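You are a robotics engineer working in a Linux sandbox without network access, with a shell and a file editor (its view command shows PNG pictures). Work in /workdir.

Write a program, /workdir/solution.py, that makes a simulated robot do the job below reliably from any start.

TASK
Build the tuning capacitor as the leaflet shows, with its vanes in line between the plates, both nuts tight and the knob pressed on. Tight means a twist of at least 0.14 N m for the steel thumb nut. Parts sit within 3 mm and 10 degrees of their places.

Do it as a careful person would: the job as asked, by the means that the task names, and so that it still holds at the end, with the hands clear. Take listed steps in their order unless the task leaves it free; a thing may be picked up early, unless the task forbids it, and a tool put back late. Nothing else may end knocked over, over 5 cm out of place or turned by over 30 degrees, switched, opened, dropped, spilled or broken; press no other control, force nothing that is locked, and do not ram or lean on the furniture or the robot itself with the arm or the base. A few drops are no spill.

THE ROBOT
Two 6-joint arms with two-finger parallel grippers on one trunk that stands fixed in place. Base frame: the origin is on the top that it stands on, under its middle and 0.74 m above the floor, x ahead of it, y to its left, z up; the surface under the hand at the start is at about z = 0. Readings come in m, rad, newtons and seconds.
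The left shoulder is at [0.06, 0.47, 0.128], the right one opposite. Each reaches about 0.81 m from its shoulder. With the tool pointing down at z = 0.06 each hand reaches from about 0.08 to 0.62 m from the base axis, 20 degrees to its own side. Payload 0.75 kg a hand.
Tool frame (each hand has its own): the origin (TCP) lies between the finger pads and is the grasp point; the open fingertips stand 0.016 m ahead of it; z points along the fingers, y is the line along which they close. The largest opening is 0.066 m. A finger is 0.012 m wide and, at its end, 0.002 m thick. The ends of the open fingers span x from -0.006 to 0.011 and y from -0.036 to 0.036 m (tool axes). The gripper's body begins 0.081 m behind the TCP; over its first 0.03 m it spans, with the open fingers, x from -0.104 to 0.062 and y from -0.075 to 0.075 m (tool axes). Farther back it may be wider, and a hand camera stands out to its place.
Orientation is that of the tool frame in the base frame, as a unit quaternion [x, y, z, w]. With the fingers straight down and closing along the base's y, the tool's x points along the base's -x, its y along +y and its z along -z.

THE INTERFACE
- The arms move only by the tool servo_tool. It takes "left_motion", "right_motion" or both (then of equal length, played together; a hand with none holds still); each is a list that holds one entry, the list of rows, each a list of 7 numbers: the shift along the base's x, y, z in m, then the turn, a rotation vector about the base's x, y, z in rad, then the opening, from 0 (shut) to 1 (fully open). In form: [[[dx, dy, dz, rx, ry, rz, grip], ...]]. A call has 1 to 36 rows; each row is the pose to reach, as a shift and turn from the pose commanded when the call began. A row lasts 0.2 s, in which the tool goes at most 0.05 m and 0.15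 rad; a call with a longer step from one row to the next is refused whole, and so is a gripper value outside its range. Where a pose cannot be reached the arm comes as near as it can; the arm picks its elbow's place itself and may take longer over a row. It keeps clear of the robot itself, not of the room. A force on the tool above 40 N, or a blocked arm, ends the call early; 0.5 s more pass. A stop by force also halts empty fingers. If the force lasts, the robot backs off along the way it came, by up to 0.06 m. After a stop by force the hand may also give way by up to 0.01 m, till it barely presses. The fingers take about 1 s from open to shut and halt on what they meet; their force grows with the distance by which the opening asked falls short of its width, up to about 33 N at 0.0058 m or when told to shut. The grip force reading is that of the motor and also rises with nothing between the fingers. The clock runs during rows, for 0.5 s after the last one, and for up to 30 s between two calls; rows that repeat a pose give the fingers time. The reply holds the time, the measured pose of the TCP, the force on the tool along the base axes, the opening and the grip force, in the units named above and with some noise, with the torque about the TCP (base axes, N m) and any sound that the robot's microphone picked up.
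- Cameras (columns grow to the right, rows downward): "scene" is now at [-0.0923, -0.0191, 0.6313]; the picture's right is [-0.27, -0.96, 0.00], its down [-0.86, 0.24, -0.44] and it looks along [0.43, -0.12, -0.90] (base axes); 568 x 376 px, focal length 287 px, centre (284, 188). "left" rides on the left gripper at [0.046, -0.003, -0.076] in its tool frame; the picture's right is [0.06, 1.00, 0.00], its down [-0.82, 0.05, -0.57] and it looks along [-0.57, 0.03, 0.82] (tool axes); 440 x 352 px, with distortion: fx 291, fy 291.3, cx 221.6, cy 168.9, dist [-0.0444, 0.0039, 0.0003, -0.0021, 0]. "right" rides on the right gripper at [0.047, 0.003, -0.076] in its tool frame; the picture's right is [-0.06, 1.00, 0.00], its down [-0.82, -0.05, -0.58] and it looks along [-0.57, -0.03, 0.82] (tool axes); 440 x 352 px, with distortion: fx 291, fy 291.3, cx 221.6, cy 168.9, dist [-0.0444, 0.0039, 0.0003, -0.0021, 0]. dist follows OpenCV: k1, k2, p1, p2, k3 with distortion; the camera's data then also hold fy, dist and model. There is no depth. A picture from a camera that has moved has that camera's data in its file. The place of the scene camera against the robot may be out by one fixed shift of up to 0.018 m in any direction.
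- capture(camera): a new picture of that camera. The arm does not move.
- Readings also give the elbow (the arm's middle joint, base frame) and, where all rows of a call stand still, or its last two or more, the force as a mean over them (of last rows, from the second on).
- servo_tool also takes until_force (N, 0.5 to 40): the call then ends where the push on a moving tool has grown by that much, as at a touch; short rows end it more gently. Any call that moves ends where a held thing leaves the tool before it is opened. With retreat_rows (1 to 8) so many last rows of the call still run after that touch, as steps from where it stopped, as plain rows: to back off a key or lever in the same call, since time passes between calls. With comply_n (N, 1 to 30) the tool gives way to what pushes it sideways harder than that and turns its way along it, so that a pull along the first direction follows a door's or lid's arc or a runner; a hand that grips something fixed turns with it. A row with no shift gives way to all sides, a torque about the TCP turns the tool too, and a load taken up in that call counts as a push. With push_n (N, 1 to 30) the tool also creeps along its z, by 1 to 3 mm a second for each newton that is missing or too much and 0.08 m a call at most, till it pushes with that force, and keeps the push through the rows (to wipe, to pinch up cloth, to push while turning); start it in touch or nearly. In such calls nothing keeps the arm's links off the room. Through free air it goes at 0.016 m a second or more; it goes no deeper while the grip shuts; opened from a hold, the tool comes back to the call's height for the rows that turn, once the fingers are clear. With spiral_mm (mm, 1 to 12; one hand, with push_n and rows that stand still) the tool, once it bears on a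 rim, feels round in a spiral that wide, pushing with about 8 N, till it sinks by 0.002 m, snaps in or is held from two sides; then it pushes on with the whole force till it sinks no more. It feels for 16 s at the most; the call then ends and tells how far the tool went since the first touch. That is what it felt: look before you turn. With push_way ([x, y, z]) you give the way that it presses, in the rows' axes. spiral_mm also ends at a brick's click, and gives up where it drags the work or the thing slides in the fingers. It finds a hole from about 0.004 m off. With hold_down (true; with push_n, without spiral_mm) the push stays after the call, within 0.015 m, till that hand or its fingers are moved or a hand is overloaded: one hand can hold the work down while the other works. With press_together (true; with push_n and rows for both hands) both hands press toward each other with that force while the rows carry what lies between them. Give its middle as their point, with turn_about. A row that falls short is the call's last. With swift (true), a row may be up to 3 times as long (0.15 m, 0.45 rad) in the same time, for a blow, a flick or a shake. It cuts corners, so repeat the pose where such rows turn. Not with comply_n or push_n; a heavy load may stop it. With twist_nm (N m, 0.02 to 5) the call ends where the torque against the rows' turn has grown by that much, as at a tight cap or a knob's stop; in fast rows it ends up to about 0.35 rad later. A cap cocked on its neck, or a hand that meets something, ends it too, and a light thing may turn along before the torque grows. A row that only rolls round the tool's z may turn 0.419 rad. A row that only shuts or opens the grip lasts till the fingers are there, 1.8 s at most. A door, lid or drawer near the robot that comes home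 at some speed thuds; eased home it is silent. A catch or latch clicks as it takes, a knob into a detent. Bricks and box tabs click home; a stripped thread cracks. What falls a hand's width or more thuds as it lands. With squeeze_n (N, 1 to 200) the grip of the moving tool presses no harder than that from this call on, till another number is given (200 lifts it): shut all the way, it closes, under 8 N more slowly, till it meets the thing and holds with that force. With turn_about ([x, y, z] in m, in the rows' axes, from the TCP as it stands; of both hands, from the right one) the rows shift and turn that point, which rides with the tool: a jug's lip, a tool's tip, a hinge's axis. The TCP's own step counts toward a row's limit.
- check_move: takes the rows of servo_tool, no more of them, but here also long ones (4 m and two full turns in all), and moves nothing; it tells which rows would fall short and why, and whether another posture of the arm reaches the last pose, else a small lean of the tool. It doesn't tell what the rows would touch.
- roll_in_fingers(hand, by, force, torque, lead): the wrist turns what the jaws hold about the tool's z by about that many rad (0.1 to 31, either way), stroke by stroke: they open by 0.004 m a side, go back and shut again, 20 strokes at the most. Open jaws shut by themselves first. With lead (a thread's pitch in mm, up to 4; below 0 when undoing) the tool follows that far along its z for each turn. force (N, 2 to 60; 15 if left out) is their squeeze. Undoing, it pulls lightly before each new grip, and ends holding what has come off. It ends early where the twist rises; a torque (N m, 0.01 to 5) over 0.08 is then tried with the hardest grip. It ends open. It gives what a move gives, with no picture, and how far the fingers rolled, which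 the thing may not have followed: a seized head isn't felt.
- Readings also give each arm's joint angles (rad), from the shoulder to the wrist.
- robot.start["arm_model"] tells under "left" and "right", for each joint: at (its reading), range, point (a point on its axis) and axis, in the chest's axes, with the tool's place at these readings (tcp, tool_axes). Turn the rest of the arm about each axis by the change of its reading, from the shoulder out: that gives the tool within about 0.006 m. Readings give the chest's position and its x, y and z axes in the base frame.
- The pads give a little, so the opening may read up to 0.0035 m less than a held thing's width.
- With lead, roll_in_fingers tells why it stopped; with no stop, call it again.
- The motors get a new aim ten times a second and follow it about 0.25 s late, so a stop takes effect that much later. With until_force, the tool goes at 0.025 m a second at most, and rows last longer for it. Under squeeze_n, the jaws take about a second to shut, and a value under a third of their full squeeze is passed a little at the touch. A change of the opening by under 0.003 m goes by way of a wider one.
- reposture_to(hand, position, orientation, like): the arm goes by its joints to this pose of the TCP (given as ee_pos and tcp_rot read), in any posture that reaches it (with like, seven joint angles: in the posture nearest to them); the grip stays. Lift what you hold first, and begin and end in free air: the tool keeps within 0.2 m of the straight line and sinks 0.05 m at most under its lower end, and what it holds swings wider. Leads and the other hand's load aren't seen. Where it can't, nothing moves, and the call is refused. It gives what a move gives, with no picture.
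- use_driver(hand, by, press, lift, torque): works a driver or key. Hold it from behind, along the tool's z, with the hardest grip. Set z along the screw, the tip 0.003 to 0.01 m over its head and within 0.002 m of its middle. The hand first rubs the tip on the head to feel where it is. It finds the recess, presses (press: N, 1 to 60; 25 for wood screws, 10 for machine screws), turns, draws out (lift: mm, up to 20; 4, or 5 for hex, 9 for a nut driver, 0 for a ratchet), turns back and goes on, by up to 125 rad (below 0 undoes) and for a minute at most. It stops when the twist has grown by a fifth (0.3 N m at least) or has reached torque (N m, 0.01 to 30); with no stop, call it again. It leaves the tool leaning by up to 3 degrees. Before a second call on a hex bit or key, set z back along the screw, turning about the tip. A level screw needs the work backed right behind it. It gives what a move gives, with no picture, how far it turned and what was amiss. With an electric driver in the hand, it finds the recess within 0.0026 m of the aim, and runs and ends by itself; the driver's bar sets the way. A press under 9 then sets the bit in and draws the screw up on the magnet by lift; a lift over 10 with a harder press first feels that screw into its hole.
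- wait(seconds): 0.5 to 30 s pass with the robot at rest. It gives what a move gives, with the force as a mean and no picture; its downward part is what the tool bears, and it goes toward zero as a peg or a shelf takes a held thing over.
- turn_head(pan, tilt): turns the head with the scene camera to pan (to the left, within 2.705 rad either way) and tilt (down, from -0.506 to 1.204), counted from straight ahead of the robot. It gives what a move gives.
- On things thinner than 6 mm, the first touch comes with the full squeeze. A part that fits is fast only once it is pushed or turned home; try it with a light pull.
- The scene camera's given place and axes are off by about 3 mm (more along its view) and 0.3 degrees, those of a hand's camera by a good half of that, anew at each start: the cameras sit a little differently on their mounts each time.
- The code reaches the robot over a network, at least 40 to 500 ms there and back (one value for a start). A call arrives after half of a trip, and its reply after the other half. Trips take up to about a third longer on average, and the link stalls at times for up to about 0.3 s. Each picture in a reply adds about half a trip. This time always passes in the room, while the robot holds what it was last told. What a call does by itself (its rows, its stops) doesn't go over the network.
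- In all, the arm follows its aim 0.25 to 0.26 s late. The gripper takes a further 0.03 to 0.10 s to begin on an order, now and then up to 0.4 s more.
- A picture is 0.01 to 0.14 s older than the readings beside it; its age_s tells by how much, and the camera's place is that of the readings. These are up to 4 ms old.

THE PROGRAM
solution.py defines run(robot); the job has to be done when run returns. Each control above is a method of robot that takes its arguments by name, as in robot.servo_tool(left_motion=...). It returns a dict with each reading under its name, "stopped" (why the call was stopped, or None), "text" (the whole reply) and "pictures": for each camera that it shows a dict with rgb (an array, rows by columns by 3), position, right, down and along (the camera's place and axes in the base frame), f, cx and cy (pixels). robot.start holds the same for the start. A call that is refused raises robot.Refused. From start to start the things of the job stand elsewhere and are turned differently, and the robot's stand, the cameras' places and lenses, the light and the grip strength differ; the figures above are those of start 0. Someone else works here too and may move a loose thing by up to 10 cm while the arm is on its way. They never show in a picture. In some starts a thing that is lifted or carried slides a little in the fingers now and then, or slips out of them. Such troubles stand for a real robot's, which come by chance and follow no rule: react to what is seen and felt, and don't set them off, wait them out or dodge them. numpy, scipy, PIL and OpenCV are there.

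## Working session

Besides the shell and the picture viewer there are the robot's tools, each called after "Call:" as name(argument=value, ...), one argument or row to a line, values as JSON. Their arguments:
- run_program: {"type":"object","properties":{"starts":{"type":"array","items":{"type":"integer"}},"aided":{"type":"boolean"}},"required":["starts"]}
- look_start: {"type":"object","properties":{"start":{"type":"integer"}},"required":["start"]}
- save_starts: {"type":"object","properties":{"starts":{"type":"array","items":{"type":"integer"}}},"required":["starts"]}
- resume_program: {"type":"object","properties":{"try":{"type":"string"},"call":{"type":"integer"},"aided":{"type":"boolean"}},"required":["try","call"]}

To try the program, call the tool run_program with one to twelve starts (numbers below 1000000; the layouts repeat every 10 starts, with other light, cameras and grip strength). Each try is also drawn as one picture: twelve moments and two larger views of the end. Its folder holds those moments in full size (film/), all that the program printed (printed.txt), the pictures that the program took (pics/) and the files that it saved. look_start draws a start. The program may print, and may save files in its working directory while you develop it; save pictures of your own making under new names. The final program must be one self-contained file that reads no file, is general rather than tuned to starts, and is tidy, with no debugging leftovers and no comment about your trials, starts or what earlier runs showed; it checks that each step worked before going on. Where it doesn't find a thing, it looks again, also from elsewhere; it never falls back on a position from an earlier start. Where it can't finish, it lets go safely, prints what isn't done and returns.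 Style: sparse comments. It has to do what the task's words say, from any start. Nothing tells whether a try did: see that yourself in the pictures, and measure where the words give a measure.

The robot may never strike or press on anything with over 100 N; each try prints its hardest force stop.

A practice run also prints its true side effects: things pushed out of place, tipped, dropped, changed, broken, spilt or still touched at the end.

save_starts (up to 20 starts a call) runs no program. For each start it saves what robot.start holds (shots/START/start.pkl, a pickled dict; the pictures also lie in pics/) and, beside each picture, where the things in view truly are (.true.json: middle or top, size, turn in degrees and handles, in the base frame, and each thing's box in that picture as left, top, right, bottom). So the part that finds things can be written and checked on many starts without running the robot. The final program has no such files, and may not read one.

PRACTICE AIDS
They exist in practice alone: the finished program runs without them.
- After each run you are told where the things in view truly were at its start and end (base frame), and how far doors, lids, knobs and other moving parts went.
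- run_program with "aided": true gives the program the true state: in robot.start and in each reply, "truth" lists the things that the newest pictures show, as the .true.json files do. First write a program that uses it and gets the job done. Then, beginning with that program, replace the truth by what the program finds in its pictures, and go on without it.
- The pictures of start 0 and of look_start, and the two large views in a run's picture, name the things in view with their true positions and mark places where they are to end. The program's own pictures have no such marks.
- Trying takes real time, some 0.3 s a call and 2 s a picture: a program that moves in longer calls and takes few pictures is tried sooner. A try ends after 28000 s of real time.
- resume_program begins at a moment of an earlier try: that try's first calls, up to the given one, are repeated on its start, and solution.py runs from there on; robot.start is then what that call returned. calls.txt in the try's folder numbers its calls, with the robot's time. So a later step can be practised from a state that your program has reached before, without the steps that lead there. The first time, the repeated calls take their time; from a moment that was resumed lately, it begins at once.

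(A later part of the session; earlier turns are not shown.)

```bash
cd /workdir && cat src/30_arm.py src/40_parts.py
```

```text
# ---------------------------------------------------------------- arms

JOINTS = [0, 1, 3, 4, 5, 6]
FRICTION = np.array([2.2, 16.0, 6.3, 2.5, 3.6, 2.0]) * 1e-3
GIVE = np.array([0.0, 7.1, 3.1, 0.0, 10.0, 0.0]) * 1e-3
SCATTER = np.array([1.0, 2.0, 3.0, 1.5, 2.5, 1.5]) * 1e-3
FULL_OPEN = 0.066
ELBOW_ROOM = 0.112
TIPS = shift(2 * MM, 0, 16.5 * MM)


class Chain:
    """Kinematics of one arm as its motors read it."""

    def __init__(self, model, chest):
        self.q0 = np.array(model['at'])[JOINTS]
        self.limits = np.array(model['range'])[JOINTS]
        self.points = act(chest, np.array(model['point'])[JOINTS])
        self.axes = unit(np.array(model['axis'])[JOINTS]) @ chest[:3, :3].T
        self.tip = chest @ pose(Rotation.from_matrix(np.array(model['tool_axes']).T).as_matrix(), model['tcp'])
        self.handed = np.sign(self.axes[5] @ self.tip[:3, 2])

    def links(self, q):
        R, t, axes, points = np.eye(3), np.zeros(3), [], []
        for axis, point, angle in zip(self.axes, self.points, q - self.q0):
            axes.append(R @ axis)
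            points.append(R @ point + t)
            E = turn(axis * angle)
            R, t = R @ E, t + R @ (point - E @ point)
        return pose(R, t) @ self.tip, np.array(axes), np.array(points)

    def forward(self, q):
        return self.links(q)[0]

    def command(self, q):
        """The pose to ask for so that the joints sag to these readings."""
        _, axes, points = self.links(q)
        upper, whole, fore = (np.cross(points[k] - points[j], axes[j])[2] for j, k in ((1, 2), (1, 4), (2, 4)))
        return self.forward(q - [0, 0.027 * whole + 0.028 * upper, 0.02 * fore, 0, 0, 0])

    def strain(self, q, force, torque):
        """How far the motors' aims lead their joints, for those joints whose torque tells it."""
        _, axes, points = self.links(q)
        return -GIVE * np.r_[np.cross(axes[:3], points[4] - points[:3]) @ np.add(force, [0, 0, 1.4]), axes[3:] @ torque]

    def jacobian(self, q):
        T, axes, points = self.links(q)
        return T, np.vstack([np.cross(axes, T[:3, 3] - points).T, axes.T])

    def inverse(self, goal, q):
        q = np.array(q, float)
        for _ in range(30):
            T, J = self.jacobian(q)
            miss = gap(T, goal)
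            if np.abs(miss).max() < 1e-5:
                return q
            step = np.linalg.solve(J.T @ J + 1e-6 * np.eye(6), J.T @ miss)
            q += step * min(1, 0.5 / np.abs(step).max())
        return None


class Arm:
    """One arm: its calibration, its camera, and moves that make up for the joints' friction."""

    def __init__(self, robot, side):
        self.robot, self.side = robot, side
        start = robot.start
        self.chain = Chain(start['arm_model'][side], pose(np.array(start['chest axes']).T, start['chest position']))
        self.shoulder = self.chain.points[1]
        self.take_over(start)
        self.grip = 1.0
        self.held = None
        self.balance = np.ones(3, np.float32)
        self.nominal = inv(self.chain.tip) @ View(start['pictures'][side]).T
        self.mount, self.looks = self.nominal, 0
        self.hand = inv(self.nominal)
        self.errors = np.zeros(15)

    def read(self, reply):
        q = np.array(reply[self.side + '_joint angles'])[JOINTS]
        T, J = self.chain.jacobian(q)
        miss = np.array(reply[self.side + '_ee_pos']) - T[:3, 3]
        self.q = q + np.linalg.solve(9 * J[:3].T @ J[:3] + np.eye(6), 9 * J[:3].T @ miss)
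        self.strain = self.chain.strain(self.q, reply[self.side + '_wrist_force'], reply[self.side + '_torque'])
        self.width, self.squeeze = reply[self.side + '_grip_width'], reply[self.side + '_gripper_force']
        self.push, self.twist = reply[self.side + '_wrist_force'][2], reply[self.side + '_torque'][2]
        self.reply = reply

    def take_over(self, reply):
        """Goes on from wherever a call of the robot's own has left the arm."""
        self.read(reply)
        self.aim = self.q + self.strain

    def bend(self, q, errors):
        """Joint offsets and sag under the arm's weight."""
        lever = self.chain.jacobian(q)[1][2]
        return errors[:6] + np.array([0, errors[6], errors[7], 0, errors[8], 0]) * lever

    def camera(self, q=None, errors=None):
        q, errors = self.q if q is None else q, self.errors if errors is None else errors
        return self.chain.forward(q + self.bend(q, errors)) @ exp6(errors[9:]) @ self.mount

    def tool(self, q=None):
        return self.camera(q) @ self.hand

    def solve(self, tool, near=None):
        """Readings at which the tool truly has this pose, or None."""
        flange = tool @ inv(exp6(self.errors[9:]) @ self.mount @ self.hand)
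        if near is None:
            away = tool[:3, 3] - self.shoulder
            heading = np.arctan2(away[1], away[0]) * np.sign(self.chain.axes[0, 2])
            roll = (np.arctan2(away[1], away[0]) - yaw_of(tool @ DOWN)) * np.sign(self.chain.axes[0, 2])
            seed = [heading, 0.3, 1.6, 0, 1.3, wrap(roll)]
        q = self.chain.inverse(flange, seed if near is None else near)
        if q is None:
            return None
        q = q - self.bend(q - self.errors[:6], self.errors)
        if near is None:
            q[5] = wrap(q[5])
        low, high = self.chain.limits.T
        return q if np.all((q > low + 0.05) & (q < high - 0.05)) and q[2] > 0.35 and q[4] > 0.45 else None

    def swing(self, q):
        """How far the elbow stands out sideways beyond the room that the robot is sure to have."""
        return abs(self.chain.links(q)[2][2, 1]) - abs(self.shoulder[1]) - ELBOW_ROOM

    def joints(self, tool):
        q = self.solve(tool)
        return None if q is None or self.swing(q) > 0 else q

    def passing(self, tool, near=None):
        """Readings for this pose, or for one farther from the shoulder where the elbow would swing out."""
        q, outward = self.solve(tool, near), unit((tool[:3, 3] - self.shoulder) * [1, 1, 0])
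        for _ in range(8):
            if q is None or self.swing(q) < 0.5 * MM:
                break
            tool = shift(*outward * self.swing(q)) @ tool
            q = self.solve(tool, q)
        return q

    def rows(self, aims):
        origin, rows, last = self.chain.command(self.aim), [], np.zeros(3)
        for aim in aims:
            way = gap(origin, self.chain.command(aim))
            last = min(way[3:], way[3:] - 2 * np.pi * unit(way[3:]), key=lambda r: np.linalg.norm(r - last))
            rows.append([*way[:3].tolist(), *last.tolist(), float(self.grip)])
        return rows

    def spaced(self, aims):
        """The aims, with more between them where a step is too long for one row."""
        poses, spaced = [self.chain.command(aim) for aim in [self.aim] + aims], []
        for last, aim, way in zip([self.aim] + aims, aims, map(gap, poses, poses[1:])):
            count = int(max(np.linalg.norm(way[:3]) / 0.046, np.linalg.norm(way[3:]) / 0.142)) + 1
            spaced += list(np.linspace(last, aim, count + 1)[1:])
        return spaced

    def play(self, rows, aim, **options):
        self.read(self.robot.servo_tool(**{self.side + '_motion': [rows]}, **options))
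        self.aim = aim
        if self.reply['stopped']:
            self.take_over(self.reply)
        return not self.reply['stopped']

    @property
    def wrist(self):
        return self.q[5] * self.chain.handed

    def roll(self, angle, step=0.4, **options):
        """Turns the tool about its z with the last joint alone."""
        axis = self.chain.command(self.aim)[:3, 2]
        angles = np.linspace(0, angle, int(abs(angle) / step) + 2)[1:]
        rows = [[0.0, 0.0, 0.0, *(axis * a).tolist(), float(self.grip)] for a in [*angles, angle, angle]]
        return self.play(rows, self.aim + [0, 0, 0, 0, 0, angle * self.chain.handed], **options)

    def bear(self, force):
        """Presses down with about this force, and with none sideways."""
        aim = self.q - GIVE * force * self.chain.jacobian(self.q)[1][2]
        return self.play(self.rows([self.aim + t * (aim - self.aim) for t in (0.33, 0.67, 1, 1, 1)]), aim)

    def follow(self, path, grip=None, rest=0, contact=False, **options):
        """Plays a path of joint readings, each aim set beyond its joint's friction."""
        self.grip = self.grip if grip is None else float(np.clip(grip / FULL_OPEN, 0, 1))
        before, last, lead, aims = self.q, self.q, np.zeros(6), []
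        for q in path:
            moving = np.abs(q - last) > np.where(lead == 0, 0.5 * SCATTER, np.where((q - last) * lead > 0, 0, SCATTER))
            lead = np.where(moving, np.sign(q - last) * FRICTION, lead)
            aims = aims or [before + lead]
            last = np.where(moving, q, last)
            aims.append(last + lead)
        aims = aims or [self.aim if contact else before]
        aims = self.spaced(aims) + aims[-1:] * rest
        for first in range(0, len(aims), 36):
            chunk = aims[first:first + 36]
            if not self.play(self.rows(chunk), chunk[-1], **options):
                return False
        if not contact and np.abs(self.q - last).max() > 0.08:
            self.take_over(self.reply)
            return False
        if contact and path and self.push < 9:
            self.aim = self.aim + 0.35 * (GIVE > 0) * (self.q + self.strain - self.aim).clip(-0.01, 0.01)
        if not contact:
            sliding = (lead != 0) & ((GIVE == 0) | (self.strain * lead > 0.6 * lead ** 2))
            late = np.where(sliding, self.q - last, (GIVE > 0) * (self.q + self.strain - self.aim))
            usual = late.clip(-3 * SCATTER, 3 * SCATTER)
            trust = min(0.9, 0.3 + np.linalg.norm((last - before)[:5]))
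            self.aim = self.aim + trust * usual + 0.8 * (late - usual)
        return True

    def can(self, path):
        """Whether the robot would follow this path without falling short."""
        picks = np.linspace(0, len(path) - 1, min(len(path), 30)).round().astype(int)
        rows = self.rows([path[i] for i in picks])
        return 'short' not in self.robot.check_move(**{self.side + '_motion': [rows]})['text']

    def line(self, goal, speed=0.2, start=None):
        """Joint path along which the tool goes straight to the goal and eases in."""
        start = self.q if start is None else start
        here = self.tool(start)
        way = gap(here, goal)
        end = self.passing(goal, start if np.linalg.norm(way[3:]) < 0.5 and np.linalg.norm(way[:3]) < 0.1 else None)
        if end is None:
            raise Trouble(f'the {self.side} arm cannot reach {goal[:3, 3].round(3)}')
        rows = max(np.linalg.norm(way[:3]) / min(0.032, 0.2 * speed), np.linalg.norm(way[3:]) / 0.11,
                   np.abs(end - start).max() / 0.11)
        steps = np.r_[0.5, np.ones(int(rows)), 0.5, 0.25] if rows > 0.6 else np.array([0.7, 0.3])
        path = []
        for t in np.cumsum(steps) / steps.sum():
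            guess = start + t * (end - start)
            q = self.passing(pose(self.tool(guess)[:3, :3], here[:3, 3] + t * way[:3]), guess)
            path.append(guess if q is None else q)
        if np.abs(np.diff([start] + path, axis=0)).max() > 0.4:
            raise Trouble(f'the {self.side} arm has no smooth way to {goal[:3, 3].round(3)}')
        return path

    def route(self, goals, speed=0.2):
        path = []
        for goal in goals:
            path += self.line(goal, speed, path[-1] if path else None)
        return path

    def move(self, *goals, speed=0.2, **options):
        return self.follow(self.route(goals, speed), **options)

    def miss(self, goal, points):
        """The largest sideways miss among these points of the tool."""
        return np.linalg.norm((act(self.tool(), points) - act(goal, points))[:, :2], axis=1).max()

    def settle(self, goal, points, within, tries=5):
        for _ in range(tries):
            if self.miss(goal, points) < within and abs(self.tool()[2, 3] - goal[2, 3]) < 1.5 * MM:
                break
            self.move(goal, speed=0.06)

    def jaws(self, width, **options):
        self.follow([], grip=width, contact=True, **options)

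    def look(self):
        view = View(self.robot.capture(camera=self.side)['pictures'][self.side])
        view.arm, view.width, view.balance = self, self.width, self.balance
        self.looks += 1
        change = log6(inv(self.nominal) @ inv(self.chain.forward(self.q)) @ view.T)
        if np.abs(change).max() < 4e-3:
            self.nominal = self.nominal @ exp6(change / self.looks)
        q = self.chain.inverse(view.T @ inv(self.nominal), self.q)
        view.q = self.q = self.q if q is None else q
        view.T = self.camera(view.q)
        for hull in Fingers(self.width).hulls():
            view.hide(act(self.hand, hull), 3)
        return view

    def find_fingers(self, view):
        view.free[:] = 1
        view.maps = None
        trials = [shift(x * MM, 0, z * MM) for x in range(-8, 9, 4) for z in range(-9, 10, 3)]
        found = search(view, Fingers(view.width), inv(self.nominal), spread(2.5, 3, 0.15, 0.15), 24, trials, 10)
        if found.score > 0.8:
            self.hand, self.mount = found.T, inv(found.T)
        return found.score > 0.8


def hand_hulls(width):
    """Convex pieces of the hand, in the tool's axes; the last is the motor's box."""
    def slab(x0, x1, y0, y1, z):
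        return [(x, y, z) for x in (x0, x1) for y in (y0, y1)]
    h = width / 2 / MM
    finger = np.array(slab(-3.5, 8, h, h + 2.2, 16.5) + slab(-28, 24, h + 5, h + 27, -42)
                      + slab(-30, 28, h + 6, h + 29, -58) + slab(-23, 20, h + 6, h + 29, -80))
    boxes = [(-28, 24, 78, -77, -110), (20, 62, 9, -73, -96), (-40, 30, 36, -86, -200), (-116, -40, 33, -95, -150)]
    body = [slab(a, b, -y, y, z0) + slab(a, b, -y, y, z1) for a, b, y, z0, z1 in boxes]
    return [np.array(piece) * MM for piece in [finger, finger * [1, -1, 1], *body]]


@lru_cache(maxsize=None)
def hand_shape(millimetres):
    hulls = hand_hulls(millimetres * MM)
    return np.vstack(hulls), [np.unique(ConvexHull(h).equations.round(6), axis=0) for h in hulls]


class Room:
    """Known obstacles, as solids with their poses."""

    def __init__(self, solids):
        self.solids = [(s, inv(T)) for s, T in solids]
        self.cloud = np.vstack([act(T, s.cloud) for s, T in solids])
        self.known = {}

    def clearance(self, tool, width):
        corners, pieces = hand_shape(round(width / MM))
        corners = act(tool, corners)
        least = min(0.03, corners[:, 2].min())
        for s, back in self.solids:
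            least = min(least, (act(back, corners) @ s.normals.T - s.offsets).max(1).min())
        cloud = act(inv(tool), self.cloud[self.cloud[:, 2] > corners[:, 2].min() - 0.03])
        cloud = cloud[np.linalg.norm(cloud[:, :2], axis=1) < 0.2]
        for planes in pieces if len(cloud) else ():
            least = min(least, (cloud @ planes[:, :3].T + planes[:, 3]).max(1).min())
        return least


# ---------------------------------------------------------------- the parts (sizes in mm, z from the underside)

class Kind:
    """A sort of part: its shape, the turn after which it looks alike, and where the fingers take it."""

    def __init__(self, name, solids, period=0.0, width=0, tips=0, grips=None, raised=(0,), extra=(), tints=()):
        self.name, self.period, self.width, self.tints = name, period, width * MM, tints
        self.upright, self.rest = self, np.eye(4)
        self.model = Model(solids)
        self.standing = Model(list(solids) + list(extra))
        corners = self.standing.corners()
        self.radius, self.height = np.linalg.norm(corners[:, :2], axis=1).max(), corners[:, 2].max()
        self.middle = self.model.corners().mean(0)
        self.flat = self.radius > 2 * self.height
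        self.raised = [z * MM for z in raised]
        grips = grips or [(0, 0, yaw, lean) for lean in (0, 20, -20) for yaw in np.arange(24) * 15]
        self.grips = [pointing_down(x * MM, y * MM, tips * MM, yaw * DEG, lean * DEG) @ inv(TIPS)
                      for x, y, yaw, lean in grips]

    def yaws(self, step):
        count = int(self.period * self.radius / step) + 1
        return np.arange(count) * self.period / count


def mirrored(half):
    return [(x, -y) for x, y in half] + half[::-1]


BRASS, GLARING_BRASS = (33, 58, 0.47, 1.0, 0.08), (45, 62, 0.22, 1.0, 0.55)
COPPER, WOOD, STEEL = (12, 31, 0.4, 0.9, 0.08), (26, 36, 0.3, 0.56, 0.08), (-1, 361, -1, 0.22, 0.08)
POSTS = [(11, 56), (11, -56)]
BUSH = (-17, 0)
FOOT_BODY = [Solid(box(55, 85), 0, 14, use='tc', step=4), Solid((*BUSH, 11.8), 14, 27.8, [(*BUSH, 4.4)], step=2)]
FOOT_BODY += [Solid((*p, 8.4), 14, 27.9, step=2) for p in POSTS]
RODS = [Solid((*p, 2.85), 28, 113.6, use='s', step=3) for p in POSTS]
RODS += [Solid((*p, 2.0), 113.6, 114.6, use='t') for p in POSTS]
FOOT = Kind('foot', FOOT_BODY, 2 * np.pi, extra=RODS)
BOARD = Kind('board', [Solid(box(160, 290), 0, 9, use='tcb', step=12)], np.pi)
LEAFLET = Kind('leaflet', [(Solid(box(147, 210, 147), -12, 0, use='tc', step=10),
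                            shift(z=6 * MM) @ pitch(-60.2 * DEG))])
MAST = Model([Solid((0, 0, 47), 0, 55, step=5), Solid((0, 0, 33), 55, 115, step=5),
              (Solid((0, 0, 21), 0, 280, step=5), shift(z=0.1) @ pitch(-18 * DEG))])

HOLDER = Solid((0, 0, 11.9), 0, 21.2, use='cs')
SHAFT = Kind('shaft', [Solid((0, 0, 8.9), 21.5, 30.5, use='tcs', step=2), Solid(box(3.95, 3.95), 30.5, 76, use='s'),
                       Solid((0, 0, 3.75), 76, 116.2, use='s'), Solid((0, 0, 2.7), 116.2, 118, use='t'),
                       Solid((0, 0, 3.8), 0, 21.5, use='s')],
             np.pi / 2, 8, 60, [(0, 0, yaw, 0) for yaw in (0, 90, 180, 270)],
             extra=[HOLDER], tints=[WOOD])
PLATE = Kind('plate', [Solid(mirrored([(-15, 66), (10, 66), (28, 42)]), 0, 2, [(0, 56, 3.3), (0, -56, 3.3)], 'tch', 3)],
             2 * np.pi, 43, -3, [(6.5, 36, -90, 5), (6.5, -36, 90, 5), (6.5, 36, 90, 0), (6.5, -36, -90, 0)], (10, 0))
END_PLATE = Kind('end plate', [Solid(mirrored([(-39, 12), (-8, 68), (19, 68)]), 0, 6,
                                     [(0, 56, 4.1), (0, -56, 4.1), (-28, 0, 4.1)], 'tch', 3)],
                 2 * np.pi, 58, -2, [(-10, 0, 90, 0), (-10, 0, -90, 0)], (10, 0))
HALF_DISC = Solid([(45.8 * np.sin(a), -45.8 * np.cos(a)) for a in np.linspace(0, np.pi, 25)], 0, 2, (), 'tc', 4)
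VANE = Kind('vane', [HALF_DISC, Solid((0, 0, 9.8), 2, 16, [box(4.4, 4.4)], 'tcsh', 2)], 2 * np.pi, 20, 5)
SLEEVE_BODY = Solid((0, 0, 6.85), 0, 13.9, [(0, 0, 3.7)], step=1.6)
SLEEVE = Kind('sleeve', [SLEEVE_BODY], 0, 14, 4, tints=[BRASS, GLARING_BRASS])
NUT = Kind('nut', [Solid((0, 0, 10.6), 0, 14, [(0, 0, 3.6)], 'tcsh', 2)], 0, 22, 4)
NUT.grips = [grip @ shift(TIPS[0, 3]) for grip in NUT.grips]
KNOB = Kind('knob', [Solid((0, 0, 17.7), 0, 19.8, use='tsb', step=3), Solid((0, 0, 9.9), 22.5, 22.6, use='tc', step=2)],
            0, 36, 5)


def fallen(form, kind, rest, height, yaws):
    """Makes this a form of a round part that is not upright, to be taken at this height over its origin."""
    form.grips = [pointing_down(0, 0, height * MM, yaw * DEG, lean * DEG) @ shift(z=2.5 * MM) @ inv(TIPS)
                  for lean in (0, 45, 32, 20, -22, -35) for yaw in yaws]
    form.upright, form.rest, form.width = kind, rest, kind.width
    return form


def on_its_side(kind, solids, along, height, droop=0.0, tints=(), offsets=(0,)):
    rest = shift(z=height * MM) @ pitch((90 + droop) * DEG) @ shift(z=-along * MM)
    period = np.pi if len(solids) == 1 else 2 * np.pi
    form = Kind('lying ' + kind.name, [(solid, rest) for solid in solids], period, tints=tints)
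    plain = fallen(form, kind, rest, height, (0, 180)).grips[:2]
    form.grips += [rest @ shift(z=offset * MM) @ spin(roll * DEG) @ inv(rest) @ grip
                   for offset in offsets for roll in (0, -16, 16) if offset or roll for grip in plain]
    return form


LYING_SLEEVE = on_its_side(SLEEVE, [SLEEVE_BODY], 6.95, 6.85, tints=SLEEVE.tints)
LYING_NUT = on_its_side(NUT, [Solid((0, 0, 10.6), 4, 14, [(0, 0, 3.6)], step=2),
                              Solid((0, 0, 6.8), 0, 4, use='bs', step=1.2)], 9, 10.6)
UPTURNED_NUT = fallen(Kind('upturned nut', [Solid((0, 0, 10.6), 0, 10, use='tcs', step=2),
                                            Solid((0, 0, 6.8), 10, 14, [(0, 0, 3.3)], 'tch', 1.6)]),
                      NUT, shift(z=14 * MM) @ DOWN, 5, np.arange(24) * 15)
FALLEN_SHAFT = on_its_side(SHAFT, [Solid((0, 0, 8.9), 21.5, 30.5, step=2), Solid((0, 0, 4.6), 30.5, 76, use='s'),
                                   Solid((0, 0, 3.75), 76, 117, use='ts'), Solid((0, 0, 3.8), 0, 21.5, use='bs')],
                           66, 6.8, 3.4, offsets=(0, -20, 20))
FALLEN = {SLEEVE: [LYING_SLEEVE], NUT: [LYING_NUT, UPTURNED_NUT], SHAFT: [FALLEN_SHAFT]}
REVERSED = {NUT: UPTURNED_NUT, UPTURNED_NUT: NUT, LYING_NUT: LYING_NUT}


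class ShaftShape:
    """Matches a fallen shaft as a patch of steel against its ground, since its highlights mislead edge fits.

    It counts only where the scene camera's picture has changed since the first one. A placing is the x and y of
    the place where the fingers take it, its yaw, how far its top end dips, and how far other things prop it up.
    """
    PROFILE = MM * np.array([(-66, 3.8), (-45, 3.8), (-44, 8.9), (-35, 8.9),
                             (-34, 4.9), (10, 4.9), (11, 3.6), (51, 3.6)])
    STATIONS = MM * np.array([-66, -55, -44, -35, -22, -11, 0, 10, 24, 38, 51])

    def __init__(self, views, ground, unchanged):
        self.views, self.ground, self.unchanged = views, ground, unchanged
        along, aside = (axis.ravel() * MM for axis in np.meshgrid(np.arange(-71, 57, 2), np.arange(-12, 12.1, 1.5)))
        out = np.abs(aside) - np.interp(along, *self.PROFILE.T, left=-MM, right=-MM)
        near = out < 5.2 * MM
        self.points, inside = np.c_[along, aside][near], out[near] < 0
        self.weights = np.where(inside, 1 / inside.sum(), -1 / (~inside).sum())
        self.maps = [self.steel(view) for view in views]

    def steel(self, view):
        """Steel is brighter than the board, and less yellow than the table."""
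        colours, grey = view.img * view.balance, (view.img @ GREY).clip(1)
        brighter = grey / (cv2.medianBlur(view.rgb, 61) @ GREY).clip(1)
        yellow = (colours[..., 0] - colours[..., 2]) / grey
        pixels = np.stack(np.meshgrid(np.arange(view.w), np.arange(view.h)), -1).reshape(-1, 2)
        on_board = self.ground(view.on_level(pixels, BOARD.height)).reshape(grey.shape) > 0
        table = np.median(np.r_[yellow[~on_board & (view.free > 0) & (yellow > 0.08) & (yellow < 0.3)], 0.15])
        share = np.where(on_board, (brighter - 0.92) / 0.2, (0.85 - yellow / table) / 0.4).clip(0, 1)
        return np.float32(np.where(view.free > 0, share * has_tint(view, view.img, STEEL), 0.3))

    def axes(self, x, y, yaw, dip, prop):
        along = np.c_[np.cos(yaw) * np.cos(dip), np.sin(yaw) * np.cos(dip), -np.sin(dip)]
        line = np.c_[x, y, 0 * x][:, None] + self.STATIONS[:, None] * along[:, None]
        under = self.ground(line.reshape(-1, 3)).reshape(len(x), -1) + np.interp(self.STATIONS, *self.PROFILE.T)
        return np.c_[x, y, (under - line[..., 2]).max(1) + prop.clip(0)], along

    def merit(self, placings, stride=1):
        """How well each placing covers steel and nothing else; of two alike, the one that lies lower wins."""
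        origin, along = self.axes(*placings)
        total = 0
        for view, steel in zip(self.views, self.maps):
            aside = unit(np.cross(along, origin - view.T[:3, 3]))
            uv = np.float32(view.project(origin[:, None] + self.points[::stride] @ np.stack([along, aside], 1)))
            total += cv2.remap(steel, uv, None, cv2.INTER_LINEAR, borderValue=0.3) @ self.weights[::stride] * stride
        unchanged = self.unchanged(origin[:, None] + self.STATIONS[:, None] * along[:, None])
        height = origin[:, 2] - 0.012 * along[:, 2] - 0.016
        return total / len(self.views) - 0.5 * unchanged - 1.2 * height

    def find(self, centre, radius):
        """The pose of the fallen shaft within a square, and how well it matches."""
        low, high = np.r_[centre - radius, -4.0, -0.4, -0.03], np.r_[centre + radius, 4.0, 0.4, 0.02]
        tries = np.random.default_rng(0).uniform(low, high, (50000, 5))
        merits = np.concatenate([self.merit(some.T, 7) for some in np.split(tries, 25)])
        span = np.array([0.04, 0.04, 0.25, 0.4, 0.025])
        starts = tries[np.argsort(-merits)[:3]]
        middles = [np.r_[start[:2], start[2] + back, 0, 0] for start in starts for back in (0, np.pi)]
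        found = [differential_evolution(lambda placings: -self.merit(placings), np.c_[middle - span, middle + span],
                                        maxiter=70, seed=0, polish=False, updating='deferred', vectorized=True)
                 for middle in middles]
        best = min(found, key=lambda result: result.fun)
        origin = self.axes(*best.x[:, None])[0][0]
        T = shift(*origin) @ spin(best.x[2]) @ pitch(np.pi / 2 + best.x[3]) @ shift(z=self.STATIONS[0])
        return T @ inv(FALLEN_SHAFT.rest), -best.fun


class Seat:
    """A part's place in the foot's axes.

    entries are the heights at which its holes meet a rod; below stop it goes only by being turned or pressed.
    """

    def __init__(self, kind, xy, z, entries, holes=((0, 0),), stop=0):
        self.kind, self.entries, self.stop = kind, [entry * MM for entry in entries], stop * MM
        self.T = shift(xy[0] * MM, xy[1] * MM, z * MM)
        self.holes = np.array([(x, y, 0) for x, y in holes]) * MM

    def turns(self):
        period = self.kind.period or 15 * DEG
        return [self.T @ spin(yaw) for yaw in np.arange(0, 2 * np.pi - 0.01, period)]


def seats():
    """The leaflet's steps in their order."""
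    pair = [(0, 56), (0, -56)]
    steps = [Seat(SHAFT, BUSH, 6.5, [28])]
    for level in range(4):
        z = 29.2 + 16 * level
        steps.append(Seat(PLATE, (11, 0), z, [115], pair))
        if level < 3:
            steps.append(Seat(VANE, BUSH, z + 8, [124.5, 82.5]))
        steps += [Seat(SLEEVE, post, z + 1.7, [115]) for post in POSTS]
    steps.append(Seat(END_PLATE, (11, 0), 93.2, [124.5, 115], pair + [(-28, 0)]))
    steps += [Seat(NUT, post, 99.2, [115], stop=105) for post in POSTS]
    return steps + [Seat(KNOB, BUSH, 107, [124.5], stop=109)]
```

```bash
cd /workdir && cat src/50_world.py
```

```text
# ---------------------------------------------------------------- calibration

class Calibration:
    """A Kalman filter over both arms' errors and the foot's pose, fed by pictures of the foot."""
    ARM = np.r_[0.015, 0.012, 0.012, 0.04, 0.035, 0.035, 0.015, 0.015, 0.1, [0.8 * MM] * 3, [0.003] * 3]
    LOCAL = spread(0.1, 0.12, 0.04, 0.03)

    def __init__(self, arms, foot):
        self.arms, self.foot = arms, foot
        self.restart()

    def block(self, arm):
        first = 15 * self.arms.index(arm)
        return slice(first, first + 15)

    def restart(self):
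        self.P = np.diag(np.r_[self.ARM, self.ARM, np.zeros(6)] ** 2)
        self.P[30:, 30:] = spread(12, 0.3, 0.03, 2)

    def predict(self, view, T):
        """A thing's pose in a hand camera's axes, and how the arm's errors change it."""
        arm = view.arm
        seen = inv(arm.camera(view.q)) @ T
        slope = [log6(inv(seen) @ inv(arm.camera(view.q, arm.errors + d)) @ T) / 1e-5 for d in 1e-5 * np.eye(15)]
        return seen, np.stack(slope, 1)

    def loosened(self, xy, yaw):
        """The covariance with room for the foot to have been pushed."""
        P = self.P.copy()
        P[30:, 30:] += spread(xy, 0, 0, yaw)
        return P

    def update(self, view, model, rough=False):
        prior, slope = self.predict(view, self.foot)
        J = np.zeros((6, 36))
        J[:, self.block(view.arm)], J[:, 30:] = slope, np.eye(6)
        for P, least_score, least_count in ((self.P, 0.45, 30), (self.loosened(6, 4), 0.62, 70)):
            S = J @ P @ J.T + self.LOCAL
            trials = [np.eye(4)]
            if rough or S[0, 0] + S[1, 1] > (4 * MM) ** 2:
                turns = [spin(angle * DEG) for angle in (0, -4, 4, -8, 8)]
                trials.append(inv(prior) @ search(view, Model(FOOT_BODY, model.blockers), prior, S, 45, turns).T)
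            found = search(view, model, prior, S, 6, trials)
            if found.score > least_score and found.count > least_count and found.cost < 60:
                gain = P @ J.T @ np.linalg.inv(S)
                self.correct(view.arm, gain @ log6(inv(prior) @ found.T), P - gain @ (S - found.cov) @ gain.T)
                view.T = view.arm.camera(view.q)
                return True
        return False

    def correct(self, viewer, step, P):
        for arm in self.arms:
            arm.errors = arm.errors + step[self.block(arm)]
        self.foot, self.P = self.foot @ exp6(step[30:]), P
        self.P[self.block(viewer), self.block(viewer)] += np.diag((0.003 * self.ARM) ** 2)


# ---------------------------------------------------------------- the bench, and getting about over it

class Item:
    """A part with its pose and that pose's covariance."""

    def __init__(self, kind, T, cov=None, score=0.0):
        self.kind, self.T, self.cov, self.score = kind, T, cov, score

    @property
    def place(self):
        return act(self.T, self.kind.middle)[:2]

    def solids(self):
        return self.kind.model.at(self.T)

    def covers(self, point, margin):
        hull = cv2.convexHull(np.float32(act(self.T, self.kind.standing.corners())[:, :2]))
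        return cv2.pointPolygonTest(hull, (float(point[0]), float(point[1])), True) > -margin

    def matches(self, other, within):
        return self.kind.upright is other.kind.upright and np.linalg.norm(self.place - other.place) < within


class Bench:
    """Knows where things stand and moves the hands over them."""
    CEILING = 0.152
    GLANCES = [(0, 0, 0), (-0.055, 0, 0), (0, 0, 0.7), (0, 0, -0.7), (-0.02, 0.04, 0), (-0.02, -0.04, 0),
               (0, 0, 1.5), (0, 0, -1.5)]

    def __init__(self, robot):
        self.robot = robot
        self.arms = [Arm(robot, 'left'), Arm(robot, 'right')]
        self.items, self.built, self.fixtures = [], [], MAST.at(np.eye(4))
        self.board = self.calibration = None
        self.todo = seats()

    @property
    def foot(self):
        return self.calibration.foot

    def stack(self):
        """The solids of the parts that have been put on, in the foot's axes."""
        return [solid for item in self.built for solid in item.solids()]

    def assembly(self):
        return [(s, self.foot @ T) for s, T in FOOT.standing.solids + self.stack()]

    def room(self, without=None):
        loose = [s for item in self.items if item is not without for s in item.solids()]
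        return Room(BOARD.model.at(self.board) + self.assembly() + self.fixtures + loose)

    def beyond_board(self, points):
        local = (np.atleast_2d(points)[:, :2] - self.board[:2, 3]) @ self.board[:2, :2]
        return (np.abs(local) - BOARD.model.corners()[:, :2].max(0)).max(1)

    def grounds(self, point, margin=0.0):
        """The heights of what may be under this point."""
        out = self.beyond_board(point)[0]
        return [z for z, possible in ((BOARD.height, out < margin), (0.0, out >= -margin)) if possible]

    def lifted(self, arm, tool):
        points = hand_shape(66)[0]
        if arm.held:
            points = np.vstack([points, act(arm.held.T, arm.held.kind.model.corners())])
        return shift(z=max(0.0, self.CEILING - act(tool, points)[:, 2].min())) @ tool

    def risen(self, arm):
        """The pose straight over the tool, or one nearer the shoulder where the arm is at full stretch."""
        over = self.lifted(arm, arm.tool())
        inward = unit((arm.shoulder - over[:3, 3]) * [1, 1, 0])
        poses = (shift(*inward * nearer) @ over for nearer in np.arange(0, 0.05, 0.005))
        return next((T for T in poses if arm.passing(T) is not None), over)

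    def way(self, arm, goal):
        stops = [self.risen(arm), self.lifted(arm, goal), goal]
        return [T for T, before in zip(stops, [arm.tool()] + stops)
                if T is goal or np.abs(gap(before, T)).max() > 3 * MM]

    def go(self, arm, *goals, **options):
        arrived = arm.move(*goals, **options)
        if arm.held and arm.width < arm.held.kind.width - 6 * MM:
            raise Trouble(f'the {arm.held.kind.name} slipped out of the fingers')
        if not arrived:
            raise Trouble(f'the {arm.side} arm did not arrive: {arm.reply["stopped"] or "it fell short"}')

    def park(self, arm):
        side = np.sign(arm.shoulder[1])
        goal = pointing_down(arm.shoulder[0] + 0.17, arm.shoulder[1] - 0.09 * side, 0.25, -0.5 * side)
        if apart(arm.tool(), goal) > 0.03 or arm.tool()[2, 3] < 0.22:
            self.go(arm, *self.way(arm, self.lifted(arm, goal)))

    def make_way(self, arm):
        self.park(self.arms[1 - self.arms.index(arm)])

    def travel(self, arm, goal, **options):
        """Goes to a pose over the top of everything, with the other arm out of the way."""
        self.make_way(arm)
        self.go(arm, *self.way(arm, goal), **options)

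    def possible(self, arm, goal):
        """Whether the arm can travel to a pose; the other arm is parked for the test."""
        try:
            path = arm.route(self.way(arm, goal))
        except Trouble:
            return False
        self.make_way(arm)
        return arm.can(path)

    def glances(self, arm, place, back, yaw=None):
        """Pictures of a place from above everything, each taken from elsewhere."""
        toward = place - arm.shoulder[:2]
        for heading in [yaw] * (yaw is not None) + [np.arctan2(toward[1], toward[0])]:
            for farther, aside, turn_by in self.GLANCES:
                goal = self.lifted(arm, pointing_down(*place, 0, heading + turn_by) @ shift(back + farther, aside))
                if self.room().clearance(goal, FULL_OPEN) > 0.008 and self.possible(arm, goal):
                    try:
                        self.travel(arm, goal, grip=FULL_OPEN, rest=2 * (arm.width < 0.06))
                    except Trouble as trouble:
                        print(trouble)
                        continue
                    yield arm.look()


# ---------------------------------------------------------------- finding things

class Finder(Bench):
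    """Finds the foot, the board, the leaflet and the loose parts."""
    KINDS = [PLATE, END_PLATE, VANE, KNOB, SHAFT, SLEEVE, NUT]
    GAZES = [(-0.15, 1.15), (-0.05, 1.1), (-0.25, 1.2), (0.35, 1.0), (-0.6, 1.0)]
    TIPPED = [pose(turn([a * DEG, b * DEG, 0]))
              for a, b in ((0, 0), (0, 11), (0, -11), (0, 22), (0, -22), (7, 0), (-7, 0))]

    def __init__(self, robot):
        super().__init__(robot)
        self.first_view = self.plan_view = self.same = None
        self.homes, self.misses = [], []

    def overview(self):
        for arm in self.arms:
            self.park(arm)
        return View(self.robot.capture(camera='scene')['pictures']['scene'])

    def overviews(self):
        """Pictures of the scene camera, each with the head turned elsewhere."""
        for pan, tilt in self.GAZES:
            self.robot.turn_head(pan=pan, tilt=tilt)
            yield self.overview()

    def locate(self, view, model, yaws, z, centres, step, least):
        """The pose of a large thing that stands near one of these centres, or None."""
        rows = np.vstack([scan(view, model, yaws, z, centre, 0.25, step) for centre in centres])
        fits = [fit(view, model, inv(view.T) @ shift(x, y, z) @ spin(yaw), spread(6, 6, 0.4, 3))
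                for _, x, y, yaw in rows[np.argsort(-rows[:, 0])[:5]]]
        found = max(fits, key=lambda found: found.score * found.count / (found.count + 40))
        T = view.T @ found.T
        return shift(T[0, 3], T[1, 3], z) @ spin(yaw_of(T)) if found.score > least else None

    def find_foot(self):
        centres = [(x, y) for x in (0.15, 0.4) for y in (-0.25, 0, 0.25)]
        for view in self.overviews():
            foot = self.locate(view, FOOT.standing, FOOT.yaws(5 * MM), BOARD.height, centres, 3 * MM, 0.7)
            if foot is not None:
                return foot
        raise Stuck('the foot is nowhere to be seen')

    def calibrate(self):
        for arm in self.arms:
            self.park(arm)
            for turn_by in (0.0, 0.7, 0.7, -2.1, -0.7):
                if turn_by or arm.width < 0.06:
                    self.go(arm, arm.tool() @ spin(turn_by), grip=FULL_OPEN, rest=4)
                if arm.find_fingers(arm.look()):
                    break
            else:
                raise Stuck(f'the {arm.side} camera does not show the fingers')
        self.calibration = Calibration(self.arms, self.find_foot())
        views = []
        for arm in self.arms:
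            toward = self.foot[:2, 3] - arm.shoulder[:2]
            heading, side = np.arctan2(toward[1], toward[0]), np.sign(arm.shoulder[1])
            for yaw, back, z, lean in ((0.3, 0.09, 0.2, 0), (1.3, 0.07, 0.17, 0), (-1.3, 0.08, 0.17, 0),
                                       (-0.2, 0.15, 0.175, 0.35), (0, 0.045, 0.165, 0)):
                for nearer in np.arange(0, 0.4, 0.02):
                    goal = pointing_down(*(self.foot[:2, 3] - nearer * toward), z, heading + side * yaw)
                    goal = goal @ shift(back) @ pitch(-lean)
                    if arm.joints(goal) is not None and arm.joints(goal)[2] > 0.7:
                        self.travel(arm, goal)
                        views.append(arm.look())
                        self.calibration.update(views[-1], FOOT.standing, rough=True)
                        break
        self.calibration.restart()
        good = [view.arm for view in views if self.calibration.update(view, FOOT.standing)]
        if any(good.count(arm) < 3 for arm in self.arms):
            raise Stuck('the hand cameras do not show the foot well enough')
        return views

    def find_board(self):
        """Calibrates the scene camera on the foot and finds the board under it; returns the picture."""
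        for view in self.overviews():
            found = search(view, FOOT.standing, inv(view.T) @ self.foot, spread(12, 10, 0.15, 0.7), 14)
            if found.score > 0.5:
                view.T = self.foot @ inv(found.T)
                self.board = self.locate(view, BOARD.model, BOARD.yaws(4 * MM), 0.0, [self.foot[:2, 3]], 3 * MM, 0.6)
                if self.board is not None:
                    return view
        raise Stuck('the board under the foot is not to be seen')

    def find_leaflet(self, view):
        behind = [self.board[:2, 3] + (0.27, y) for y in (-0.12, 0.12)]
        leaflet = self.locate(view, LEAFLET.model, np.arange(-20, 21) * DEG, 0.0, behind, 4 * MM, 0.55)
        if leaflet is not None:
            self.fixtures += LEAFLET.model.at(leaflet)

    def prepare(self):
        """Calibrates the arms and cameras on the foot, and takes stock."""
        views = self.calibrate()
        self.first_view = self.find_board()
        self.find_leaflet(self.first_view)
        for arm in self.arms:
            arm.balance = self.white_balance([view for view in views if view.arm is arm])
        self.survey(self.first_view)
        self.homes = [Item(item.kind, item.T) for item in self.items]

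    def white_balance(self, views):
        """Colour gains that make the board grey."""
        grid = np.stack(np.meshgrid(*[np.linspace(-0.95, 0.95, 40)] * 2, [1.0]), -1).reshape(-1, 3)
        points = act(self.board, grid * BOARD.model.corners().max(0))
        points = points[np.linalg.norm(points[:, :2] - self.foot[:2, 3], axis=1) > 0.11]
        pixels = [view.project(points) for view in views]
        colours = np.vstack([view.sample(uv[None])[0][view.sees(uv)] for view, uv in zip(views, pixels)])
        shares = np.median(colours / colours.mean(1, keepdims=True).clip(1), 0)
        return np.float32(1 / shares)

    def foot_model(self):
        return FOOT.standing.behind(self.stack())

    def scene(self):
        """A picture of the scene camera; a foot that it shows to have moved is found anew."""
        view, model = self.overview(), self.foot_model()
        view.T = self.first_view.T
        if fit(view, model, inv(view.T) @ self.foot, spread(1, 1, 0.1, 0.5)).score < 0.6:
            foot = self.locate(view, model, FOOT.yaws(5 * MM), BOARD.height, [self.foot[:2, 3]], 3 * MM, 0.65)
            if foot is not None:
                self.calibration.foot, self.calibration.P = foot, self.calibration.loosened(4, 2)
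        return view

    def unchanged(self, points):
        """For each row of points, the share that the scene camera last showed as it did at first."""
        uv = np.float32(self.plan_view.project(points))
        return cv2.remap(self.same, uv, None, cv2.INTER_LINEAR, borderValue=1).mean(1)

    def tiles(self, view, kind, centre, radius):
        """Middles and sizes of the squares in which to look for a part."""
        if kind.tints:
            areas = (200, 900) if kind is SHAFT else (20, 500)
            places = np.vstack([blobs(view, tint, 0.018, *areas) for tint in kind.tints])
            if kind is SHAFT:
                places = places + 9 * MM * unit((places - view.T[:3, 3]) * [1, 1, 0])
            return [(p[:2], 0.024) for p in places if np.linalg.norm(p[:2] - centre) < radius]
        count = int(2 * radius / 0.15) + 1
        size = 2 * radius / count
        offsets = (np.arange(count) + 0.5) * size - radius
        return [(centre + (x, y), size) for x in offsets for y in offsets]

    def placings(self, view, kind, place, size, far):
        """Poses in a square at which a part may rest."""
        step = (2.5 if kind.flat else 1.5) * MM * (1 if far else 0.65)
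        turns = np.arange(4 if kind in (LYING_SLEEVE, LYING_NUT) else 1) * np.pi / 2
        for ground in self.grounds(place, size / 2):
            for z in ground + np.array(kind.raised[:1] if far else kind.raised):
                poses = [shift(x, y, z) @ spin(yaw + other) for merit, x, y, yaw
                         in scan(view, kind.standing, kind.yaws(1.6 * step), z, place, size, step)
                         if merit > 0.28 for other in turns]
                if kind is LYING_SLEEVE:
                    poses.append(along_stripes(view, self.guess(view, kind, place, z).T))
                yield from (T for T in poses if ground in self.grounds(T[:2, 3], 8 * MM))

    def spot(self, view, kind, centre, radius):
        """Parts of one kind that a picture shows within a circle, the likeliest first."""
        far = view.T[2, 3] > 0.45
        found, margin = [], 0.2 if self.homes else 0.13
        for form in [kind] + ([] if far else FALLEN.get(kind, [])):
            if form is FALLEN_SHAFT:
                found += [self.match_shaft([view], centre, radius)] if all(item.score < 0.55 for item in found) else []
                continue
            for place, size in self.tiles(view, form, centre, radius):
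                rim = np.c_[ring(*place, size / 3, 8), np.full(8, 0.015)]
                if self.beyond_board(rim).min() > margin or not view.sees(view.project(rim)).any():
                    continue
                if far and kind.tints:
                    found.append(self.guess(view, kind, place, self.grounds(place)[0]))
                else:
                    found += [self.judge(view, form, T) for T in self.placings(view, form, place, size, far)]
        kept = []
        for item in sorted(found, key=lambda item: -item.score):
            if item.score > (0.85 if far else 0.5) and self.beyond_board(item.place)[0] < margin:
                if not any(item.matches(other, 0.65 * kind.width + 3 * MM) for other in kept):
                    kept.append(item)
        return kept

    def match_shaft(self, views, centre, radius):
        def ground(places):
            return BOARD.height * (self.beyond_board(places) < 0)

        T, merit = ShaftShape(views, ground, self.unchanged).find(centre, radius)
        return Item(FALLEN_SHAFT, T, spread(1, 1.5, (0.1, 2), 1), merit + 0.23)

    def guess(self, view, kind, place, z):
        """A part, resting at this height, of which only a patch of colour shows."""
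        if kind is not SHAFT:
            place = view.on_level(view.project(np.r_[place, 0.018]), z + kind.height / 2)[0]
        return Item(kind, shift(place[0], place[1], z), spread(4, 1, 0.2, 0.1), 0.9)

    def judge(self, view, kind, T):
        """Fits a part that rests level, or else one that has come down on something."""
        model, prior = kind.standing.behind(self.fixtures, T), inv(view.T) @ T
        cov = spread(3, 1.2, 1.0 if kind is SHAFT else 0.25, 8 if kind.period else 0.1)
        found = fit(view, model, prior, cov, reaches=(2, 1.5, 1.5) if view.T[2, 3] > 0.45 else (3, 2, 1.5, 1.5))
        if kind.flat and self.homes and 0.35 < found.score < 0.85:
            tipped = search(view, model, prior, spread(4, 6, 10, 8), 5, self.TIPPED)
            lowest = act(view.T @ tipped.T, kind.model.corners())[:, 2].min()
            if tipped.score > found.score + 0.12 and tilt_of(view.T @ tipped.T) < 35 * DEG and lowest > -8 * MM:
                found = tipped
        score = found.score * min(1, found.count / max(1, len(shown_edges(kind.standing, found.T))) / 0.6)
        if kind is VANE:
            uv = view.px(act(found.T, np.c_[ring(0.024, 0, 0.011, 12) * [1, 2], np.zeros(12)]))
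            copper = has_tint(view, view.sample(uv[None]), COPPER)[0][view.sees(uv)]
            score = min(1, score * (0.6 + 0.55 * copper.sum() / max(1, len(copper))))
        T = view.T @ found.T
        if kind is SLEEVE and stripes(view, along_stripes(view, T)) > 0.85:
            score *= 0.7
        if kind is LYING_SLEEVE:
            score *= 0.7 + 0.3 * stripes(view, T)
        if kind is LYING_NUT:
            score *= 1 - 0.5 * self.unchanged(act(T, kind.model.corners())[None])[0]
        return Item(kind, T, found.cov, score)

    def confirm(self, view, item, first):
        """The part as a second picture shows it, which also tells how high it lies; or None."""
        if item.kind is FALLEN_SHAFT:
            found = self.match_shaft([first, view], item.T[:2, 3], 0.03)
            return found if found.score > 0.5 else None
        ray = np.r_[unit(act(inv(item.T), first.T[:3, 3])), 0, 0, 0]
        cov = item.cov + (8 * MM) ** 2 * np.outer(ray, ray) + spread(0.5, 0.5, 0.3, 0.3)
        found = search(view, item.kind.standing.behind(self.assembly(), item.T), inv(view.T) @ item.T, cov, 8)
        T = view.T @ found.T
        if found.score < 0.5 or not -0.011 < T[2, 3] < 0.05:
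            return None
        levels = [ground + raised for ground in self.grounds(item.place, 0.012) for raised in item.kind.raised]
        level = min(levels, key=lambda z: abs(z - T[2, 3]))
        if abs(level - T[2, 3]) > 6.5 * MM or tilt_of(T) > 3 * DEG:
            return Item(item.kind, T, found.cov + spread(0.5, 1, 0.2, 0.1), found.score)
        return self.judge(view, item.kind, shift(*view.on_level(view.project(T[:3, 3]), level)[0]) @ spin(yaw_of(T)))

    def recognise(self, view, item, first):
        """Confirms a part; of a nut, both pictures together also tell which way its boss points."""
        if item.kind not in REVERSED:
            return self.confirm(view, item, first)
        rivals = [item, self.judge(first, REVERSED[item.kind], item.T @ spin(np.pi))]
        seconds = [self.confirm(view, rival, first) for rival in rivals]
        merits = [rival.score + (second.score if second else 0.45) + 0.14 * (rival.kind is UPTURNED_NUT)
                  for rival, second in zip(rivals, seconds)]
        return seconds[np.argmax(merits)]

    def sighted(self, view, kind, centre, radius):
        """Parts of one kind in a picture, but for those that would lie within something else."""
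        fixtures = [(s, T) for s, T in self.fixtures if kind is not SHAFT or s is not HOLDER]
        view.hide_solids(self.assembly() + fixtures, 2)
        others = [Item(FOOT, self.foot)] + [item for item in self.items if item.kind.upright is not kind]
        return [item for item in self.spot(view, kind, centre, radius)
                if kind.flat and item.score > 0.8 or not any(other.covers(item.place, 2 * MM) for other in others)]

    def note(self, found):
        self.items = [item for item in self.items if not any(item.matches(new, 0.012) for new in found)] + found

    def survey(self, view=None):
        """Takes stock of the loose parts with the scene camera."""
        view = self.plan_view = view or self.scene()
        view.balance = self.white_balance([view])
        self.same = cv2.erode(np.float32(contrast(view.img - self.first_view.img) < 14), np.ones((3, 3)))
        known, self.items = self.items, []
        for kind in self.KINDS:
            if any(seat.kind is kind for seat in self.todo):
                self.items += self.sighted(view, kind, self.board[:2, 3], 0.45)
        self.items += [item for item in known if not any(item.matches(new, 0.02) for new in self.items)]

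    def seek(self, kind, place):
        """Looks round a place with the nearer hand's camera."""
        for arm in sorted(self.arms, key=lambda arm: np.linalg.norm(place - arm.shoulder[:2])):
            for view in self.glances(arm, place, 0.07):
                self.note(self.sighted(view, kind, place, 0.11))
                return

    def comb(self, kind, around):
        """Searches the bench for a part, yielding after each look; a second round fills the first one's gaps."""
        for xs, ys in ((np.linspace(-0.2, 0.16, 4), np.linspace(-0.33, 0.33, 6)),
                       (np.linspace(-0.26, 0.22, 5), np.linspace(-0.264, 0.264, 5))):
            yield self.survey()
            grid = [self.board[:2, 3] + (x, y) for x in xs for y in ys]
            for place in sorted(grid + [around], key=lambda place: np.linalg.norm(place - around)):
                yield self.seek(kind, place)
        raise Stuck(f'no {kind.name} is to be found where it can be taken')

    def resting_places(self, item):
        """Where a part can be set down: rows of its middle's place, the height there and its yaw, if that matters."""
        others = [other for other in self.items if other is not item] + [Item(FOOT, self.foot)]
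        homes = [home for home in self.homes if home.kind is item.kind and item.kind.flat
                 and not any(other.covers(home.place, 0.01) for other in others)]
        for home in sorted(homes, key=lambda home: np.linalg.norm(home.place - item.place)):
            yield home.place, home.T[2, 3], yaw_of(home.T)
        slender = item.kind is FALLEN_SHAFT
        view, reach = self.plan_view, 0.018 + (0 if slender else item.kind.radius)
        edges = np.max(view.edge_maps(), 0)
        patch = np.vstack([ring(0, 0, r, 16) for r in np.linspace(0.003, reach, 8)])

        def busy(place):
            uv = view.project(np.c_[patch + place, np.full(len(patch), BOARD.height)])
            if self.beyond_board(place)[0] > -reach or not view.sees(uv).all():
                return 1.0
            u, v = np.rint(uv).astype(int).T + 80
            return max(np.mean(edges[v, u] > 0.3), *(other.covers(place, reach) for other in others))

        grid = np.stack(np.meshgrid(np.arange(-9, 10), np.arange(-18, 19)), -1) * 0.015 + self.board[:2, 3]
        shares, places = np.float32([[busy(place) for place in row] for row in grid]), []
        for heading in np.arange(9) * 20 * DEG if slender else [None]:
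            end = np.rint([3.4 * np.cos(heading), 3.4 * np.sin(heading)] if slender else [0, 0]).astype(int)
            span = cv2.line(np.zeros((7, 7), np.uint8), (3 - end).tolist(), (3 + end).tolist(), 1)
            worst = cv2.dilate(shares, span, borderValue=1)
            places += [(10 * share + np.linalg.norm(place - item.place), place, heading)
                       for share, place in zip(worst[worst < 1], grid[worst < 1])]
        for _, place, heading in sorted(places, key=lambda row: row[0])[:400:4]:
            yield place, BOARD.height, heading
```

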